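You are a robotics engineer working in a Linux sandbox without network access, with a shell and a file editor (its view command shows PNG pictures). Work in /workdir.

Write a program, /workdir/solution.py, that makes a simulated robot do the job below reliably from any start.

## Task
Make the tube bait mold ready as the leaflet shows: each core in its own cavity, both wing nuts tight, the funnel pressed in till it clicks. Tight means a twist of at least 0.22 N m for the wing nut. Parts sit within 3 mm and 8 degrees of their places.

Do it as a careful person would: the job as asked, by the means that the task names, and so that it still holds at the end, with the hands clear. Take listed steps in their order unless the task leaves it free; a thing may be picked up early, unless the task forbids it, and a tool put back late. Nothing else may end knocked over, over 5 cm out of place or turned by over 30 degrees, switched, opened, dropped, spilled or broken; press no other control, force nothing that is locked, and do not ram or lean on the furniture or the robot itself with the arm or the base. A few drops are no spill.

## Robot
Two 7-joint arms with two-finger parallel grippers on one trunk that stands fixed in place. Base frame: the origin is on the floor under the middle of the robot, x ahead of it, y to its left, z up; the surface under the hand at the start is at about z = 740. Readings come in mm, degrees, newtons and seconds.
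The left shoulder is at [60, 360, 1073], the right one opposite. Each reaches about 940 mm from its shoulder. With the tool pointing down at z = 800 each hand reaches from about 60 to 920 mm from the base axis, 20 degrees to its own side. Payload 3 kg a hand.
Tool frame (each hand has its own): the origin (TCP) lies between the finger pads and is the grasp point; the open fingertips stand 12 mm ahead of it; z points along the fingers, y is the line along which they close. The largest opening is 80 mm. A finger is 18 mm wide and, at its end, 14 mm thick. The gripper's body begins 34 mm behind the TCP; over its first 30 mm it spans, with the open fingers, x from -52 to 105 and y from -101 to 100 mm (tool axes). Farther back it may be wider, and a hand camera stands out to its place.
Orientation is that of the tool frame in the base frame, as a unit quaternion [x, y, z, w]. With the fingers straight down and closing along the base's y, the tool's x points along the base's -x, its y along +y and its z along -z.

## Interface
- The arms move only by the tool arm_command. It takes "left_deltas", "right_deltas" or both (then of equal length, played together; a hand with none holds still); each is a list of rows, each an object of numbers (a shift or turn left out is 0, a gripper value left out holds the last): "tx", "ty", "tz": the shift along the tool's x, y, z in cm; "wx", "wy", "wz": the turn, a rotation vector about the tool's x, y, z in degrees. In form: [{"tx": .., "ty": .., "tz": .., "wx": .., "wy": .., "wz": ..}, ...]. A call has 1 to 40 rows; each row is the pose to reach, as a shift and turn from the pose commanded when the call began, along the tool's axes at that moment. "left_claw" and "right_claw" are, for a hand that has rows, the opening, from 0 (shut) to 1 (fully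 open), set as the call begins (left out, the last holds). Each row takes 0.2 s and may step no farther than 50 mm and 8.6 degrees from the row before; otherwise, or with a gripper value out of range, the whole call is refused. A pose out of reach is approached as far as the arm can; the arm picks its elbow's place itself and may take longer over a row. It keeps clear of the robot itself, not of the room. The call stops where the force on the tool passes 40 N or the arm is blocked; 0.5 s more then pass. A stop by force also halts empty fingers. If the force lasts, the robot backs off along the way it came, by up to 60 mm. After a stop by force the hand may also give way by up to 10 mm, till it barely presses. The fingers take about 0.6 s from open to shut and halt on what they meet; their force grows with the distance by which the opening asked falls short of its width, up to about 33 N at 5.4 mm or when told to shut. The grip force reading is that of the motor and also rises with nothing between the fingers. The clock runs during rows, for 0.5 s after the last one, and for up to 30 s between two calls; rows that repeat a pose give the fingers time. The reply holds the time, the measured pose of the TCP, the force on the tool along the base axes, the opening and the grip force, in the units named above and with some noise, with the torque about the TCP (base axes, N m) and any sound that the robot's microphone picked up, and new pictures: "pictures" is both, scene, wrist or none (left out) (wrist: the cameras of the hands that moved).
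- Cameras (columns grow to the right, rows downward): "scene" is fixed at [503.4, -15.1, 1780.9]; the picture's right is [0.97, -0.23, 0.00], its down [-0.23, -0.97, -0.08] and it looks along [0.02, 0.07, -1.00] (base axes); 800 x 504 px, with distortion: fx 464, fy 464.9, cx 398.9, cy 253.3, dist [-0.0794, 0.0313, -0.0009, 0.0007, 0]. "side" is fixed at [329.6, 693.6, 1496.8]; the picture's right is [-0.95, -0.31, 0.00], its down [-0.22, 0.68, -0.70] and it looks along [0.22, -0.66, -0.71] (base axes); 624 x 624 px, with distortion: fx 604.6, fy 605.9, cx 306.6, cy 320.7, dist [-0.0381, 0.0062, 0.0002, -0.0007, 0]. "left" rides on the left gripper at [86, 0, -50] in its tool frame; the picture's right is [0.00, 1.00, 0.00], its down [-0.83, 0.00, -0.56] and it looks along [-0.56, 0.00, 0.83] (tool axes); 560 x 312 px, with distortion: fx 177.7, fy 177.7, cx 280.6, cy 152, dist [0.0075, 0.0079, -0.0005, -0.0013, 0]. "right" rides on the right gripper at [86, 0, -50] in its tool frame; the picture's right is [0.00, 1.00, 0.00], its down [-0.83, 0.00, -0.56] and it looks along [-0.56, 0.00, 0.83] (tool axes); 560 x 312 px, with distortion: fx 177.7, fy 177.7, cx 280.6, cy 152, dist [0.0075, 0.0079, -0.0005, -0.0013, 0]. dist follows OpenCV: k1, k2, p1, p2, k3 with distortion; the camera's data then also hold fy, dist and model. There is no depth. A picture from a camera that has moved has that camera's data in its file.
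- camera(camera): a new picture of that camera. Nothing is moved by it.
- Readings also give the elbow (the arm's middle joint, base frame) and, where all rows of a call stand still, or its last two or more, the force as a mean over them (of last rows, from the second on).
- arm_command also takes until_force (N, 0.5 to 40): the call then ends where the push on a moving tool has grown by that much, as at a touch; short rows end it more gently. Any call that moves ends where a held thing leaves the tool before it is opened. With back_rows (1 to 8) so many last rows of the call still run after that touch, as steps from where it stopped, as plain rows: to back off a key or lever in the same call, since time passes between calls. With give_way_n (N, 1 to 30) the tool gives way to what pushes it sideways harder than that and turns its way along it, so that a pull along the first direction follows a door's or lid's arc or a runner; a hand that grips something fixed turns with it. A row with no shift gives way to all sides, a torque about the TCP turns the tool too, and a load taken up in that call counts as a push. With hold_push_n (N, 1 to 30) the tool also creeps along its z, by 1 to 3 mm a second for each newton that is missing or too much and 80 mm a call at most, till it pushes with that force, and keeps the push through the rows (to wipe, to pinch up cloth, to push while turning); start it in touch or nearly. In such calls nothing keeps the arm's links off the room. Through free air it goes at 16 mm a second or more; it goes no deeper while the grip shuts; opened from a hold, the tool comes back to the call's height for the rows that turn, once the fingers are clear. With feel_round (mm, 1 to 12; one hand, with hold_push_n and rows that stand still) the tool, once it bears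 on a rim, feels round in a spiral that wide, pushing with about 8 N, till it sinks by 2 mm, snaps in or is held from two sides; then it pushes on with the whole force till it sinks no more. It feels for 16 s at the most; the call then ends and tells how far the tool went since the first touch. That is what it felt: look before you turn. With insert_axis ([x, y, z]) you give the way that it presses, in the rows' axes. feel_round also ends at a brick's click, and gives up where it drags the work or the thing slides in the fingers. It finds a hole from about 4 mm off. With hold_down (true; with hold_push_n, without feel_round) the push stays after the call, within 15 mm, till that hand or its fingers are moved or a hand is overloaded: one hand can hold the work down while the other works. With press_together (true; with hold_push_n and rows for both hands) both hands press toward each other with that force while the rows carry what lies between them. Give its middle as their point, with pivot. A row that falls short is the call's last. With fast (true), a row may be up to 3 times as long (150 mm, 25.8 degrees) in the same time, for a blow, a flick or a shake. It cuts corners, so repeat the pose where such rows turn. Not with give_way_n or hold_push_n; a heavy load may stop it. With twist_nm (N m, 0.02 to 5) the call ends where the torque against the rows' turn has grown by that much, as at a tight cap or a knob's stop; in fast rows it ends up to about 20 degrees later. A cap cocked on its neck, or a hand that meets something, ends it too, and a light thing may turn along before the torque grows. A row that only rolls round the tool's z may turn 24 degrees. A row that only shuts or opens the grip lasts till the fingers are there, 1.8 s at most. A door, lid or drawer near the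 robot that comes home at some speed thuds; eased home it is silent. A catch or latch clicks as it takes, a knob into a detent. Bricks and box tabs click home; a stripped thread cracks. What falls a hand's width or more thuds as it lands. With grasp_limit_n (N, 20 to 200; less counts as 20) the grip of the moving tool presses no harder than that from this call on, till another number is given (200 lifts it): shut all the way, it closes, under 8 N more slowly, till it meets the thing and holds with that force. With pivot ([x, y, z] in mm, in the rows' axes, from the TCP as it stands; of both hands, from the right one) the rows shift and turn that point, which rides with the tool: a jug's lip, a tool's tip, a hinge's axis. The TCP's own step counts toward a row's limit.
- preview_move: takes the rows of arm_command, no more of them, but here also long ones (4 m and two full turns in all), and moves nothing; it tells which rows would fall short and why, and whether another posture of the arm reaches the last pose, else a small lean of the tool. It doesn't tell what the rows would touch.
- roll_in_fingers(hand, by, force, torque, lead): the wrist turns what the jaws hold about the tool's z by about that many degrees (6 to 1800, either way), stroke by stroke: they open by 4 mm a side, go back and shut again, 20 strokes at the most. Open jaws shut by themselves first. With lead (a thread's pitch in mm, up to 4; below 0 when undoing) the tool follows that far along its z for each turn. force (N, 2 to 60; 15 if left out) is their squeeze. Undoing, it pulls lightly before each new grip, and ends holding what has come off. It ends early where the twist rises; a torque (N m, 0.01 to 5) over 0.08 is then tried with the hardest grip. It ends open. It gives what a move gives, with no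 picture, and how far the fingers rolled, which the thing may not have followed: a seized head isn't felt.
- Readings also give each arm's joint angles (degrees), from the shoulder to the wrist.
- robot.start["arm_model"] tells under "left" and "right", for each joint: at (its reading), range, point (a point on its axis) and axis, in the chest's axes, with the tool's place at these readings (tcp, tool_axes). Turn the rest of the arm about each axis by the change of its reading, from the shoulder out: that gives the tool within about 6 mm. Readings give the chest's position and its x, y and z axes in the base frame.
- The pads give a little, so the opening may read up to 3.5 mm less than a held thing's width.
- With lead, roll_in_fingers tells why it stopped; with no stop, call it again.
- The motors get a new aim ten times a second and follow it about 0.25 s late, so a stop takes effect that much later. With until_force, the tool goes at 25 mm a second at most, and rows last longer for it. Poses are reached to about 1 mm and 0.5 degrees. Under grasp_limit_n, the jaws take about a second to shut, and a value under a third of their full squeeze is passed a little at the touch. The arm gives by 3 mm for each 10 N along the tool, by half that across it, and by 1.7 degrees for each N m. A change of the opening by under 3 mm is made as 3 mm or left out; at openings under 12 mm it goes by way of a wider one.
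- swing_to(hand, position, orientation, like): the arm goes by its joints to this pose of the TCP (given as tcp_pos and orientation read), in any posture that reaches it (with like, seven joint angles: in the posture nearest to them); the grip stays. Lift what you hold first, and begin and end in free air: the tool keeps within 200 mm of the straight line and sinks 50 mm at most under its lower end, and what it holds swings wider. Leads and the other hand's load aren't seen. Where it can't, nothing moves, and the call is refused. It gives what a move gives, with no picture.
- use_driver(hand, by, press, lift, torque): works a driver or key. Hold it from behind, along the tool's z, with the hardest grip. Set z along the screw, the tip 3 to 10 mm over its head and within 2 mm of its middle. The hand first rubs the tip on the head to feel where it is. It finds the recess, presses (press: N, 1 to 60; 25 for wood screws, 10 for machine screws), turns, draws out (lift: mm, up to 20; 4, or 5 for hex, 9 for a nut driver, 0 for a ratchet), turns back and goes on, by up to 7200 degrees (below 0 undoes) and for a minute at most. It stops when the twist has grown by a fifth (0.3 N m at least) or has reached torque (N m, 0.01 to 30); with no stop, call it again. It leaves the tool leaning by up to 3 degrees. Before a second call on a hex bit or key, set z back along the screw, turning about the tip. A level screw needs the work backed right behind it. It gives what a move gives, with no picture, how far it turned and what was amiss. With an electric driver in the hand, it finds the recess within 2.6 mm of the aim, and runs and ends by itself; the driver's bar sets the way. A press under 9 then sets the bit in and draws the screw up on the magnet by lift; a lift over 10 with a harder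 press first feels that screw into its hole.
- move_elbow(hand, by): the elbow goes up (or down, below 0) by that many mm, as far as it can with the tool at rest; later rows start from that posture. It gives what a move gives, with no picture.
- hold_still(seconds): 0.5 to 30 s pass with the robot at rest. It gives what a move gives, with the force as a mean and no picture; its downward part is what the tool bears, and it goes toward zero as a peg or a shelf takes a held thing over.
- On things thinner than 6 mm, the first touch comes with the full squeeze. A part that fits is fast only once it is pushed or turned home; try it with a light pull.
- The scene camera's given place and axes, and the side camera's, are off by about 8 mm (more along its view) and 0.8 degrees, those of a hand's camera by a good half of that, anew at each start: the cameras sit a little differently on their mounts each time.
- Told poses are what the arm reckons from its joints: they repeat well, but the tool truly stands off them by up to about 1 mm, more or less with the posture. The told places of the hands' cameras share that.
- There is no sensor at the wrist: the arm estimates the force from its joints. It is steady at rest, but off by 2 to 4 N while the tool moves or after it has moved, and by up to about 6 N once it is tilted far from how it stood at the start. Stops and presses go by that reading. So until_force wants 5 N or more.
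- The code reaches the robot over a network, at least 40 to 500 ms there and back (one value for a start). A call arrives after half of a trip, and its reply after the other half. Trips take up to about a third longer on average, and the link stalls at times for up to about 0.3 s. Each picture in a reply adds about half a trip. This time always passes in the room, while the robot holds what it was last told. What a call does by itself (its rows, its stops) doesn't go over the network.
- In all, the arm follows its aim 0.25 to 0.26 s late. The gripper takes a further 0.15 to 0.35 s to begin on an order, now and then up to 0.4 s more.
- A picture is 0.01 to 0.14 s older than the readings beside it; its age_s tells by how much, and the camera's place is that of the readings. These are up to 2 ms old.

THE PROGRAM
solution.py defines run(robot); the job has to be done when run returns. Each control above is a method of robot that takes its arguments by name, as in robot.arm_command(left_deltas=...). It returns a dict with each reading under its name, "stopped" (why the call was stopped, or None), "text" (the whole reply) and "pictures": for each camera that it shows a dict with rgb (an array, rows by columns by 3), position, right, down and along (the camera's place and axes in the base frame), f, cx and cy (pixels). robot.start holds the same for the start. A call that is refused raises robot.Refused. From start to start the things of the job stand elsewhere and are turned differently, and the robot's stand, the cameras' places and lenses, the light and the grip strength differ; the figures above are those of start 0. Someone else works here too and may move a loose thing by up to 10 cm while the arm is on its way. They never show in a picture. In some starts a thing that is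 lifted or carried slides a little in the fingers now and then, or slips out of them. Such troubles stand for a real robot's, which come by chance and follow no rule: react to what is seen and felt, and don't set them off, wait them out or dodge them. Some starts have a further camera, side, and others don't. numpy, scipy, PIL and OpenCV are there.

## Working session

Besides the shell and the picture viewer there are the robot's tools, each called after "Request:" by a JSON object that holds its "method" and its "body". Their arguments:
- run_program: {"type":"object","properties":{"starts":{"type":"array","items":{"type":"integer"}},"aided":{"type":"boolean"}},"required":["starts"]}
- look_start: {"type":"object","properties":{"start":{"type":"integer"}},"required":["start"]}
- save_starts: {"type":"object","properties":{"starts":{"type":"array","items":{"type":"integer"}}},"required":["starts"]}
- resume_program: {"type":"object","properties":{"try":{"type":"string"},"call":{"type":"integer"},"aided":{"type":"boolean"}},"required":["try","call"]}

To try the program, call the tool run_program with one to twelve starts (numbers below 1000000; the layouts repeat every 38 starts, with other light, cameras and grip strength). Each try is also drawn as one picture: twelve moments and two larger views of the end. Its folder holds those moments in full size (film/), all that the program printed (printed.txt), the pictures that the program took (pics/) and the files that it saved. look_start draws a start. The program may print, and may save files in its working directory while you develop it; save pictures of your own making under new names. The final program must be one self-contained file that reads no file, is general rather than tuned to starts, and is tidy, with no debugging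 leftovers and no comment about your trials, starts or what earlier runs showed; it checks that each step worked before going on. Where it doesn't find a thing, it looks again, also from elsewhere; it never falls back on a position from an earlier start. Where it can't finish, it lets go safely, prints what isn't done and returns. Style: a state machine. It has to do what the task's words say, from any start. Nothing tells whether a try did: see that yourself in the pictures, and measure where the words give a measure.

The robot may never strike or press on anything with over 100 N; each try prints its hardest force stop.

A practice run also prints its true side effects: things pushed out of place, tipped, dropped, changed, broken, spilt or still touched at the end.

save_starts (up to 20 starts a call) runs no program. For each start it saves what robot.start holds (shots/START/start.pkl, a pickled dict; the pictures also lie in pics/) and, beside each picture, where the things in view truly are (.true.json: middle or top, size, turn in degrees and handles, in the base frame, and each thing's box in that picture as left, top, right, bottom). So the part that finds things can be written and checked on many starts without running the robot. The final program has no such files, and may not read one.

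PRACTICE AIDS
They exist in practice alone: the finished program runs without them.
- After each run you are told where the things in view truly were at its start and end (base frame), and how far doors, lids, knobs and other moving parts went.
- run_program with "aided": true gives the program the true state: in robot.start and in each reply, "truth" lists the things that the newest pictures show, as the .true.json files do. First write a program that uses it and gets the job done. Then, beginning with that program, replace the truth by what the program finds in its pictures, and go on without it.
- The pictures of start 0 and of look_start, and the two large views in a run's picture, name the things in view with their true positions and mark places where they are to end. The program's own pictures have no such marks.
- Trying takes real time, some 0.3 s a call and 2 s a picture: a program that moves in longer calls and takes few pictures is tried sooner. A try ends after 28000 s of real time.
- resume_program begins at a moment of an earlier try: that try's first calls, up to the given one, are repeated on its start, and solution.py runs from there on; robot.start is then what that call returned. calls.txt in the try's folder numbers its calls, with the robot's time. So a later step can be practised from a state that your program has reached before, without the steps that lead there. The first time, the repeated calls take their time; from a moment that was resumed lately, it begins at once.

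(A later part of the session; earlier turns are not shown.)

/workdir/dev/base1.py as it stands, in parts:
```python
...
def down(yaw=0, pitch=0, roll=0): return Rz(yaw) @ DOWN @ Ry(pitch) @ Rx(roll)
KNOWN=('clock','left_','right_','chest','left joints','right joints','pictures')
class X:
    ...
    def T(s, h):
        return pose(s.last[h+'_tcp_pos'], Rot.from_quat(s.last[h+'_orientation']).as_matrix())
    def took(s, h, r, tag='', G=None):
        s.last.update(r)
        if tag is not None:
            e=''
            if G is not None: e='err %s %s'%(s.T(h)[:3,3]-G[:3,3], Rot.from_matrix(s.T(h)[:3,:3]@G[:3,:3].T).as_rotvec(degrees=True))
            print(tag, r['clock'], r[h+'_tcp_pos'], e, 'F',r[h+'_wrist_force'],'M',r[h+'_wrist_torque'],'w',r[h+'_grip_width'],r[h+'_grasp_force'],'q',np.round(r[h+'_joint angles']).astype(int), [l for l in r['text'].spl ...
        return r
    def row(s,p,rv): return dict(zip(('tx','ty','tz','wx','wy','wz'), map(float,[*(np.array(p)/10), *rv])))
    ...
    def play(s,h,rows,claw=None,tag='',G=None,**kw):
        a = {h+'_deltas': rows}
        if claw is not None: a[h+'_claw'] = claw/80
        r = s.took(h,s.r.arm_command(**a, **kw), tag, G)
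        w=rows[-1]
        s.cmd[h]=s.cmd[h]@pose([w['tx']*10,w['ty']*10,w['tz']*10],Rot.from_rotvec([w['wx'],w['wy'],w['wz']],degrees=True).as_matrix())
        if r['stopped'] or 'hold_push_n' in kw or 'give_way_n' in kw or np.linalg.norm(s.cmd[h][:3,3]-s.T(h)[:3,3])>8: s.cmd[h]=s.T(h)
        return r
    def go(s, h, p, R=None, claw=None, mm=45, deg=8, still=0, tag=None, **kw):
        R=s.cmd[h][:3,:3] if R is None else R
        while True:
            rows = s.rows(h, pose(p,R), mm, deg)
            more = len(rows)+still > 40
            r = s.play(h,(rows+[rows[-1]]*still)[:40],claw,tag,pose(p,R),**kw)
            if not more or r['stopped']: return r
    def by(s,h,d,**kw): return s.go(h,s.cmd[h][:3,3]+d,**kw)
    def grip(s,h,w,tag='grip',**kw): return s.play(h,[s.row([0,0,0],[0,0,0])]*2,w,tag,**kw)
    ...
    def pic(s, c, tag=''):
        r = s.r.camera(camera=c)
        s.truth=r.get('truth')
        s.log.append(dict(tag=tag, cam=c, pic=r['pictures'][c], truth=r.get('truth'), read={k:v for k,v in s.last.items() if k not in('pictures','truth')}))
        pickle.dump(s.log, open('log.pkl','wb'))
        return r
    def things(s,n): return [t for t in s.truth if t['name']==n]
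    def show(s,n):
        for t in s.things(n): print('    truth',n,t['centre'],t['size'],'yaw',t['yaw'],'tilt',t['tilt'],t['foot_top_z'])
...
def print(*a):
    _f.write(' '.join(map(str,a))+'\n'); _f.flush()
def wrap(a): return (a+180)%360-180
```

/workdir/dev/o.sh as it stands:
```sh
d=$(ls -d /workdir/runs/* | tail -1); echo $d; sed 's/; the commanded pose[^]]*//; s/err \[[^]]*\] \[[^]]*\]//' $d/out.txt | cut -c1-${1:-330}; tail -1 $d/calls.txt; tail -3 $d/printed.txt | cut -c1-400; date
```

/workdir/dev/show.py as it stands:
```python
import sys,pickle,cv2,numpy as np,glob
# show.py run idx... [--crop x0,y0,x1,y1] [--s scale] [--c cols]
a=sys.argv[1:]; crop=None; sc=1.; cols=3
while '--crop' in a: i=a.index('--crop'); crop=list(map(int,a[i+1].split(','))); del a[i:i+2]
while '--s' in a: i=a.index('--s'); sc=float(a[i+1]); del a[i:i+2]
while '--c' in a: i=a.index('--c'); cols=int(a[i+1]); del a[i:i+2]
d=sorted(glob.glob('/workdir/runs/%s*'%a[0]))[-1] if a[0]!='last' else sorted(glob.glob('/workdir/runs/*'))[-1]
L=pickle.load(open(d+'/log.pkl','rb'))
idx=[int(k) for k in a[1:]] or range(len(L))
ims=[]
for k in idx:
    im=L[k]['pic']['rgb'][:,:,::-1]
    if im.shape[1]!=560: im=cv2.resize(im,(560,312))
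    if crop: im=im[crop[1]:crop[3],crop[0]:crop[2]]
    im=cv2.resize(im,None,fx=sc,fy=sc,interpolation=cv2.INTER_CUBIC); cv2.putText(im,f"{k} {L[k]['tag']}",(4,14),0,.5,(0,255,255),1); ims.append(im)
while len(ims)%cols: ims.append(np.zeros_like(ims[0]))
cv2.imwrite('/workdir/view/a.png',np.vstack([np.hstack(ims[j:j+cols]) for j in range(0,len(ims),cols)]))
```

View /workdir/view/a.png

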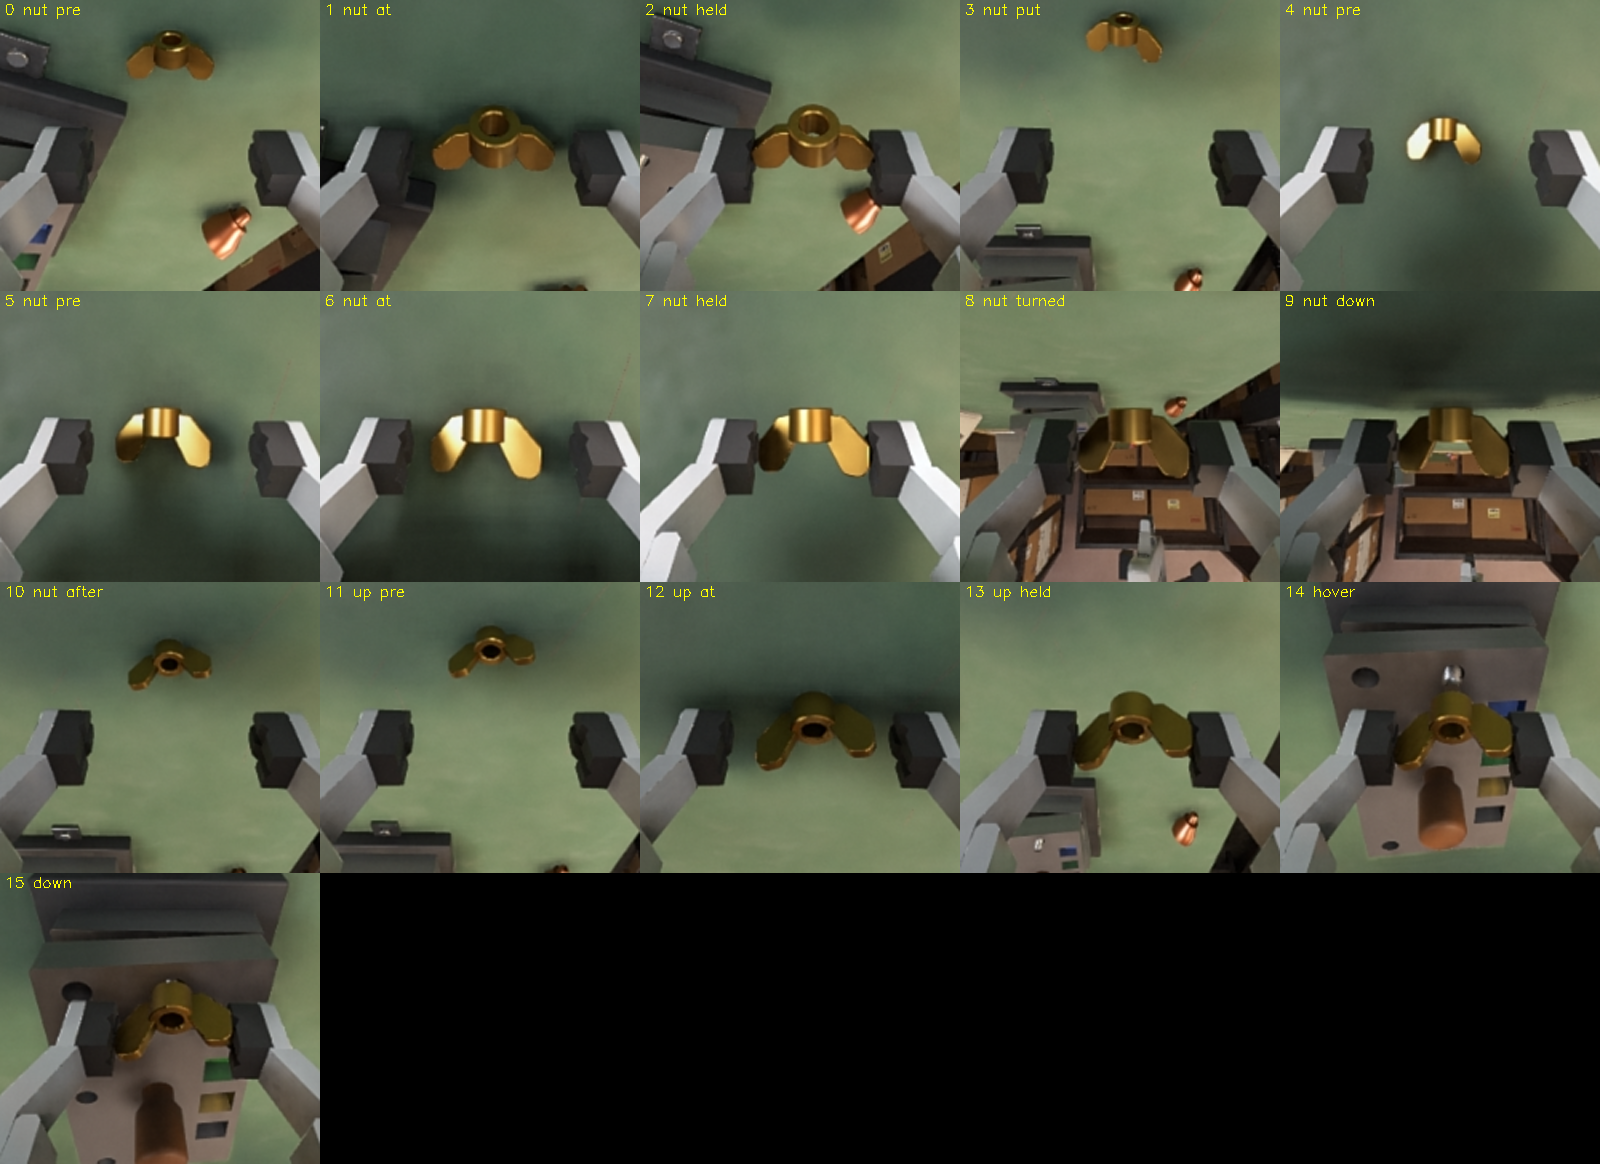

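```bash
cd /workdir; cat dev/base1.py - > solution.py <<'E'
def run(robot):
    x = X(robot); h='right'
    m=np.array([570,130.,0])
    x.go('left',[450,400,1000],down(0))
    x.go(h,[489,-163,900],down(-45),claw=50)
    x.go(h,[489,-163,776]); x.grip(h,0,None); x.by(h,[0,0,90],mm=15,still=3,tag='lifted')
    x.go(h,m+[0,0,866],down(-45+84),mm=25); x.go(h,m+[0,0,838],still=1)
    x.go(h,m+[0,0,798],mm=3,until_force=12,tag='down')
    x.play(h,[x.row([0,0,0],[0,0,0])]*2,hold_push_n=15,feel_round=3,tag='feel')
    x.grip(h,50,None); x.by(h,[0,0,60]); x.pic(h,'lid after'); x.show('upper mold half')
    a=np.array([-.375,.927,0]); c=np.array([505,-6,748.])+a*4
    x.go(h,[560,100,900]); x.go(h,[505,-40,900],down(112),claw=56)
    x.go(h,c+[0,0,50]); x.go(h,c+[0,0,5.5],mm=10); x.grip(h,0,None); x.by(h,[0,0,60],mm=15,tag='lifted')
    c=np.array([480,-200,748.])
    x.go(h,c+[0,0,60],down(90)); x.go(h,c+[0,0,4.5],mm=10,tag='put'); x.grip(h,56,None); x.by(h,[0,0,60]); x.pic(h,'nut put'); x.show('wing nut')
    x.go(h,c+[0,0,60],down(90,50)); x.go(h,c+[0,0,25])
    x.go(h,c+[0,0,7.8],mm=2,until_force=6); x.grip(h,0,None); x.by(h,[0,0,60],mm=15,tag='lifted')
    x.go(h,[480,-200,820],down(90,-32))
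    x.go(h,[480,-200,765]); x.go(h,[480,-200,750],mm=1,until_force=5,tag='down')
    x.grip(h,56,None); x.by(h,[0,0,40]); x.go(h,[480,-200,800],down(90,0)); x.pic(h,'nut after'); x.show('wing nut')
    t=min(x.things('wing nut'),key=lambda t:t['centre'][0]); c=np.array(t['centre']); yaw=wrap(t['yaw']-90)
    x.go(h,[c[0],c[1],800],down(yaw))
    x.go(h,[c[0],c[1],759],mm=10,tag='at'); x.grip(h,0); x.by(h,[0,0,90],mm=15,tag='lifted')
    p=m+[-6,-68,0]
    x.go(h,p+[0,0,850],down(135)); x.go(h,p+[0,0,822],still=1,tag='hover'); x.pic(h,'hover'); x.show('wing nut')
    x.go(h,p+[0,0,800],mm=1,until_force=6,tag='down'); x.pic(h,'down'); x.show('wing nut')
    for k in range(4):
        x.play(h,[x.row([0,0,0],[0,0,7.5*j]) for j in range(1,7)],hold_push_n=5,twist_nm=.3,tag='turn'); x.pic(h,'turn'); x.show('wing nut')
E
```

```text
(no output)
```

Request:
{"method": "run_program", "body": {"starts": [0], "aided": true}}

```text
start 0: the program ran to its end; ended at 90 s after 52 calls; force stops 0; side effects: tube nut is still touched; picture: runs/009_start0/film.png
truly, at the start (base frame, mm): mold core middle [747.0, 138.0, 751.0], turned -3.0 degrees; mold core middle [671.0, 266.0, 751.0], turned -146.0 degrees; mold core middle [715.0, 84.0, 751.0], turned -67.0 degrees; mold core middle [676.0, 356.0, 751.0], turned 18.0 degrees; dowel pin middle [579.0, -48.0, 753.0], turned -130.0 degrees; dowel pin middle [356.0, -71.0, 753.0], turned -152.0 degrees; upper mold half middle [489.0, -163.0, 763.0], turned -174.0 degrees; wing nut middle [753.0, -128.0, 748.0], turned -39.0 degrees; wing nut middle [505.0, -6.0, 748.0], turned -158.0 degrees; sprue funnel middle [403.0, 118.0, 751.0], turned -116.0 degrees; pin rack middle [665.0, -130.0, 748.0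], turned -90.0 degrees
truly, at the end (base frame, mm): mold core middle [747.0, 138.0, 751.0], turned -3.0 degrees; mold core middle [671.0, 266.0, 751.0], turned -146.0 degrees; mold core middle [715.0, 84.0, 751.0], turned -67.0 degrees; mold core middle [676.0, 356.0, 751.0], turned 18.0 degrees; dowel pin middle [579.0, -48.0, 753.0], turned -130.0 degrees; dowel pin middle [356.0, -71.0, 753.0], turned -152.0 degrees; upper mold half middle [570.0, 131.0, 791.0], turned -90.0 degrees; wing nut middle [753.0, -128.0, 748.0], turned -39.0 degrees; wing nut middle [564.0, 62.0, 802.0], turned 72.0 degrees; sprue funnel middle [403.0, 118.0, 751.0], turned -116.0 degrees; pin rack middle [665.0, -130.0, 748.0], turned -90.0 degrees; mold leaflet middle [902.0, 141.0, 873.0], turned -83.0 degrees
```

```bash
cd /workdir; sh dev/o.sh | grep -v '753.0, -128'; python3 dev/show.py last --crop 180,130,380,312 --s 1.6 --c 5
```

```text
/workdir/runs/009_start0
lifted 8.9 [489.0, -162.7, 865.9]  F [1.3, -0.4, -6.4] M [0.03, 0.2, -0.02] w 21.4 33.0 q [ 17   9   8 143  -3  28  72] 
down 17.0 [570.3, 130.0, 804.0]  F [-0.1, -0.3, -0.1] M [0.0, -0.01, 0.23] w 21.4 33.3 q [ 28  50  19  87 -20  47  16] ["stopped in row 14 (right hand): the force on the tool changed by as much as was asked]
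feel 27.2 [569.6, 130.5, 803.0]  F [2.1, 1.7, -2.2] M [-0.13, 0.12, 0.0] w 21.6 32.7 q [ 29  50  19  86 -19  47  17] ['the right tool went since the first touch: [-0.8, 0.5, -0.9]', 'stopped in row 2 (right hand): it sank and bears again, or is held from two sides]
    truth upper mold half [570.0, 131.0, 791.0] [160.0, 90.0, 46.0] yaw -90.0 tilt 0 [768.0, 814.0]
lifted 40.6 [503.3, -1.9, 813.6]  F [-0.3, -0.9, -1.3] M [0.05, -0.1, 0.0] w 38.9 33.0 q [  9  32  29 121 -28  33 -54] 
put 44.2 [479.6, -199.4, 753.2]  F [-2.0, 0.0, 5.2] M [0.07, 0.02, 0.02] w 38.9 32.4 q [  0  27  15 142 -32  13 -45] 
    truth wing nut [477.0, -205.0, 748.0] [40.0, 16.0, 22.0] yaw 180.0 tilt 90 [734.0, 761.0]
lifted 56.7 [479.2, -199.6, 816.2]  F [0.8, 1.1, -3.1] M [-0.39, 0.16, -0.05] w 38.0 33.0 q [ 22  28  14 125 -48  72 -20] 
down 63.4 [479.4, -199.7, 758.7]  F [0.3, -0.2, 1.7] M [0.02, -0.04, 0.02] w 38.0 33.6 q [-44  43  50 147   6   3 -99] ["stopped in row 10 (right hand): the force on the tool changed by as much as was asked]
    truth wing nut [480.0, -193.0, 751.0] [40.0, 16.0, 22.0] yaw 165.0 tilt 0 [740.0, 762.0]
at 70.2 [480.1, -193.0, 758.7]  F [0.1, -0.1, 2.6] M [-0.08, 0.04, 0.14] w 56.0 0.2 q [ 12  25   7 144 -14  12 -43] 
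grip 72.2 [480.2, -192.9, 759.0]  F [0.3, -0.2, 2.6] M [-0.07, 0.04, 0.14] w 38.9 33.0 q [ 12  25   7 144 -14  12 -43] 
lifted 74.2 [480.0, -193.0, 848.9]  F [-0.4, 0.1, -2.2] M [-0.07, -0.13, -0.05] w 38.9 33.3 q [  6   9  15 147  -5  24 -50] 
hover 77.7 [564.1, 62.0, 822.3]  F [1.2, 0.0, -0.3] M [0.1, -0.04, -0.08] w 38.9 32.6 q [ 18  41  24 101 -23  42 -81] 
    truth wing nut [565.0, 62.0, 814.0] [40.0, 16.0, 22.0] yaw -136.0 tilt 0 [803.0, 825.0]
down 80.9 [563.9, 62.2, 814.3]  F [0.8, 0.0, 1.0] M [0.03, 0.14, 0.1] w 38.9 32.8 q [ 19  42  23 101 -23  42 -81] ["stopped in row 11 (right hand): the force on the tool changed by as much as was asked]
    truth wing nut [565.0, 62.0, 806.0] [40.0, 16.0, 22.0] yaw -135.0 tilt 0 [795.0, 817.0]
turn 83.1 [563.6, 62.2, 810.8]  F [0.1, 0.7, 3.5] M [-0.08, 0.13, -0.13] w 38.8 32.7 q [ 26  40  15 102 -15  40 -41] 
    truth wing nut [564.0, 62.0, 802.0] [40.0, 16.0, 22.0] yaw 180.0 tilt 0 [791.0, 813.0]
turn 84.9 [563.8, 62.2, 810.8]  F [0.9, 0.0, 3.2] M [-0.09, 0.17, 0.11] w 38.7 32.5 q [ 29  40  12 102 -12  39 -26] ['stopped in row 3 (right hand): the torque grew by the amount asked]
    truth wing nut [564.0, 62.0, 802.0] [40.0, 16.0, 22.0] yaw 163.0 tilt 0 [791.0, 813.0]
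turn 87.1 [564.3, 62.0, 810.4]  F [1.8, -1.0, 4.1] M [-0.08, 0.28, 0.1] w 38.7 32.6 q [ 37  39   3 102  -3  38  14] 
    truth wing nut [564.0, 62.0, 802.0] [40.0, 16.0, 22.0] yaw 118.0 tilt 0 [791.0, 813.0]
turn 89.3 [564.5, 61.1, 810.3]  F [0.8, -1.7, 4.6] M [-0.35, 0.12, 0.09] w 38.7 32.5 q [ 45  40  -5 102   5  39  54] 
    truth wing nut [564.0, 62.0, 802.0] [40.0, 16.0, 22.0] yaw 72.0 tilt 0 [791.0, 813.0]
52 89.6 s camera
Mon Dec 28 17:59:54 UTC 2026
```

```bash
cd /workdir; cat dev/base1.py - > solution.py <<'E'
def run(robot):
    x = X(robot); h='right'
    x.pic(h); x.show('wing nut')
    x.grip(h,60); p=x.T(h)[:3,3]; t=min(x.things('wing nut'),key=lambda t:t['centre'][0])
    x.go(h,p,down(wrap(t['yaw']-90)+180),deg=20,tag='back')
    for k in range(3):
        r=x.took(h,robot.roll_in_fingers(hand=h,by=720,force=15,torque=.35,lead=1.25),'roll'); x.cmd[h]=x.T(h); x.pic(h,'roll'); x.show('wing nut')
E
```

```text
(no output)
```

Request:
{"method": "resume_program", "body": {"try": "009_start0", "call": 51, "aided": true}}

```text
start 0: the program ran to its end; ended at 257 s after 9 calls; force stops 0; side effects: tube nut is still touched; picture: runs/010_start0/film.png
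truly, at the start (base frame, mm): mold core middle [747.0, 138.0, 751.0], turned -3.0 degrees; mold core middle [671.0, 266.0, 751.0], turned -146.0 degrees; mold core middle [715.0, 84.0, 751.0], turned -67.0 degrees; mold core middle [676.0, 356.0, 751.0], turned 18.0 degrees; dowel pin middle [579.0, -48.0, 753.0], turned -130.0 degrees; dowel pin middle [356.0, -71.0, 753.0], turned -152.0 degrees; upper mold half middle [489.0, -163.0, 763.0], turned -174.0 degrees; wing nut middle [753.0, -128.0, 748.0], turned -39.0 degrees; wing nut middle [505.0, -6.0, 748.0], turned -158.0 degrees; sprue funnel middle [403.0, 118.0, 751.0], turned -116.0 degrees; pin rack middle [665.0, -130.0, 748.0], turned -90.0 degrees
truly, at the end (base frame, mm): mold core middle [747.0, 138.0, 751.0], turned -3.0 degrees; mold core middle [671.0, 266.0, 751.0], turned -146.0 degrees; mold core middle [715.0, 84.0, 751.0], turned -67.0 degrees; mold core middle [676.0, 356.0, 751.0], turned 18.0 degrees; dowel pin middle [579.0, -48.0, 753.0], turned -130.0 degrees; dowel pin middle [356.0, -71.0, 753.0], turned -152.0 degrees; upper mold half middle [570.0, 131.0, 791.0], turned -90.0 degrees; wing nut middle [753.0, -128.0, 748.0], turned -39.0 degrees; wing nut middle [564.0, 62.0, 795.0], turned -154.0 degrees; sprue funnel middle [403.0, 118.0, 751.0], turned -116.0 degrees; pin rack middle [665.0, -130.0, 748.0], turned -90.0 degrees; mold leaflet middle [902.0, 141.0, 873.0], turned -83.0 degrees
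```

```bash
cd /workdir; sh dev/o.sh 600 | grep -v '753.0, -128'; python3 dev/show.py last --crop 180,130,380,312 --s 1.6 --c 4
```

```text
/workdir/runs/010_start0
    truth wing nut [564.0, 62.0, 802.0] [40.0, 16.0, 22.0] yaw 72.0 tilt 0 [791.0, 813.0]
grip 91.2 [563.8, 62.4, 808.3]  F [0.5, 0.5, -0.6] M [-0.12, 0.04, 0.08] w 59.7 0.0 q [ 45  40  -5 102   5  39  54] 
back 93.7 [562.9, 63.1, 806.9]  F [0.5, 0.4, 1.0] M [0.04, 0.09, 0.01] w 59.7 0.1 q [  14   45   29  100  -30   43 -104] 
roll 138.4 [563.2, 61.6, 804.7]  F [-0.4, -0.8, 0.0] M [0.05, 0.03, -0.04] w 60.0 0.1 q [ 41  40  -2 102   2  38  56] ['fingers rolled: 720.0', 'strokes: 5']
    truth wing nut [564.0, 62.0, 799.0] [40.0, 16.0, 22.0] yaw 73.0 tilt 0 [789.0, 810.0]
roll 192.4 [563.7, 61.4, 803.4]  F [0.0, 0.5, 0.1] M [0.06, 0.2, 0.01] w 60.0 0.0 q [ 40  40  -1 103   1  36  57] ['fingers rolled: 720.0', 'strokes: 5']
    truth wing nut [564.0, 62.0, 797.0] [40.0, 16.0, 22.0] yaw 72.0 tilt 0 [786.0, 808.0]
roll 256.8 [563.5, 61.1, 798.5]  F [-0.3, 0.4, 1.0] M [0.06, 0.04, -0.09] w 14.2 33.4 q [ 27  41  13 102 -13  37  -3] ['fingers rolled: 634.0', 'strokes: 5', 'stopped: the grip shut on nothing']
    truth wing nut [564.0, 62.0, 795.0] [40.0, 16.0, 22.0] yaw -154.0 tilt 0 [784.0, 806.0]
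60 257.0 s camera
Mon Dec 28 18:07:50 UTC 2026
```

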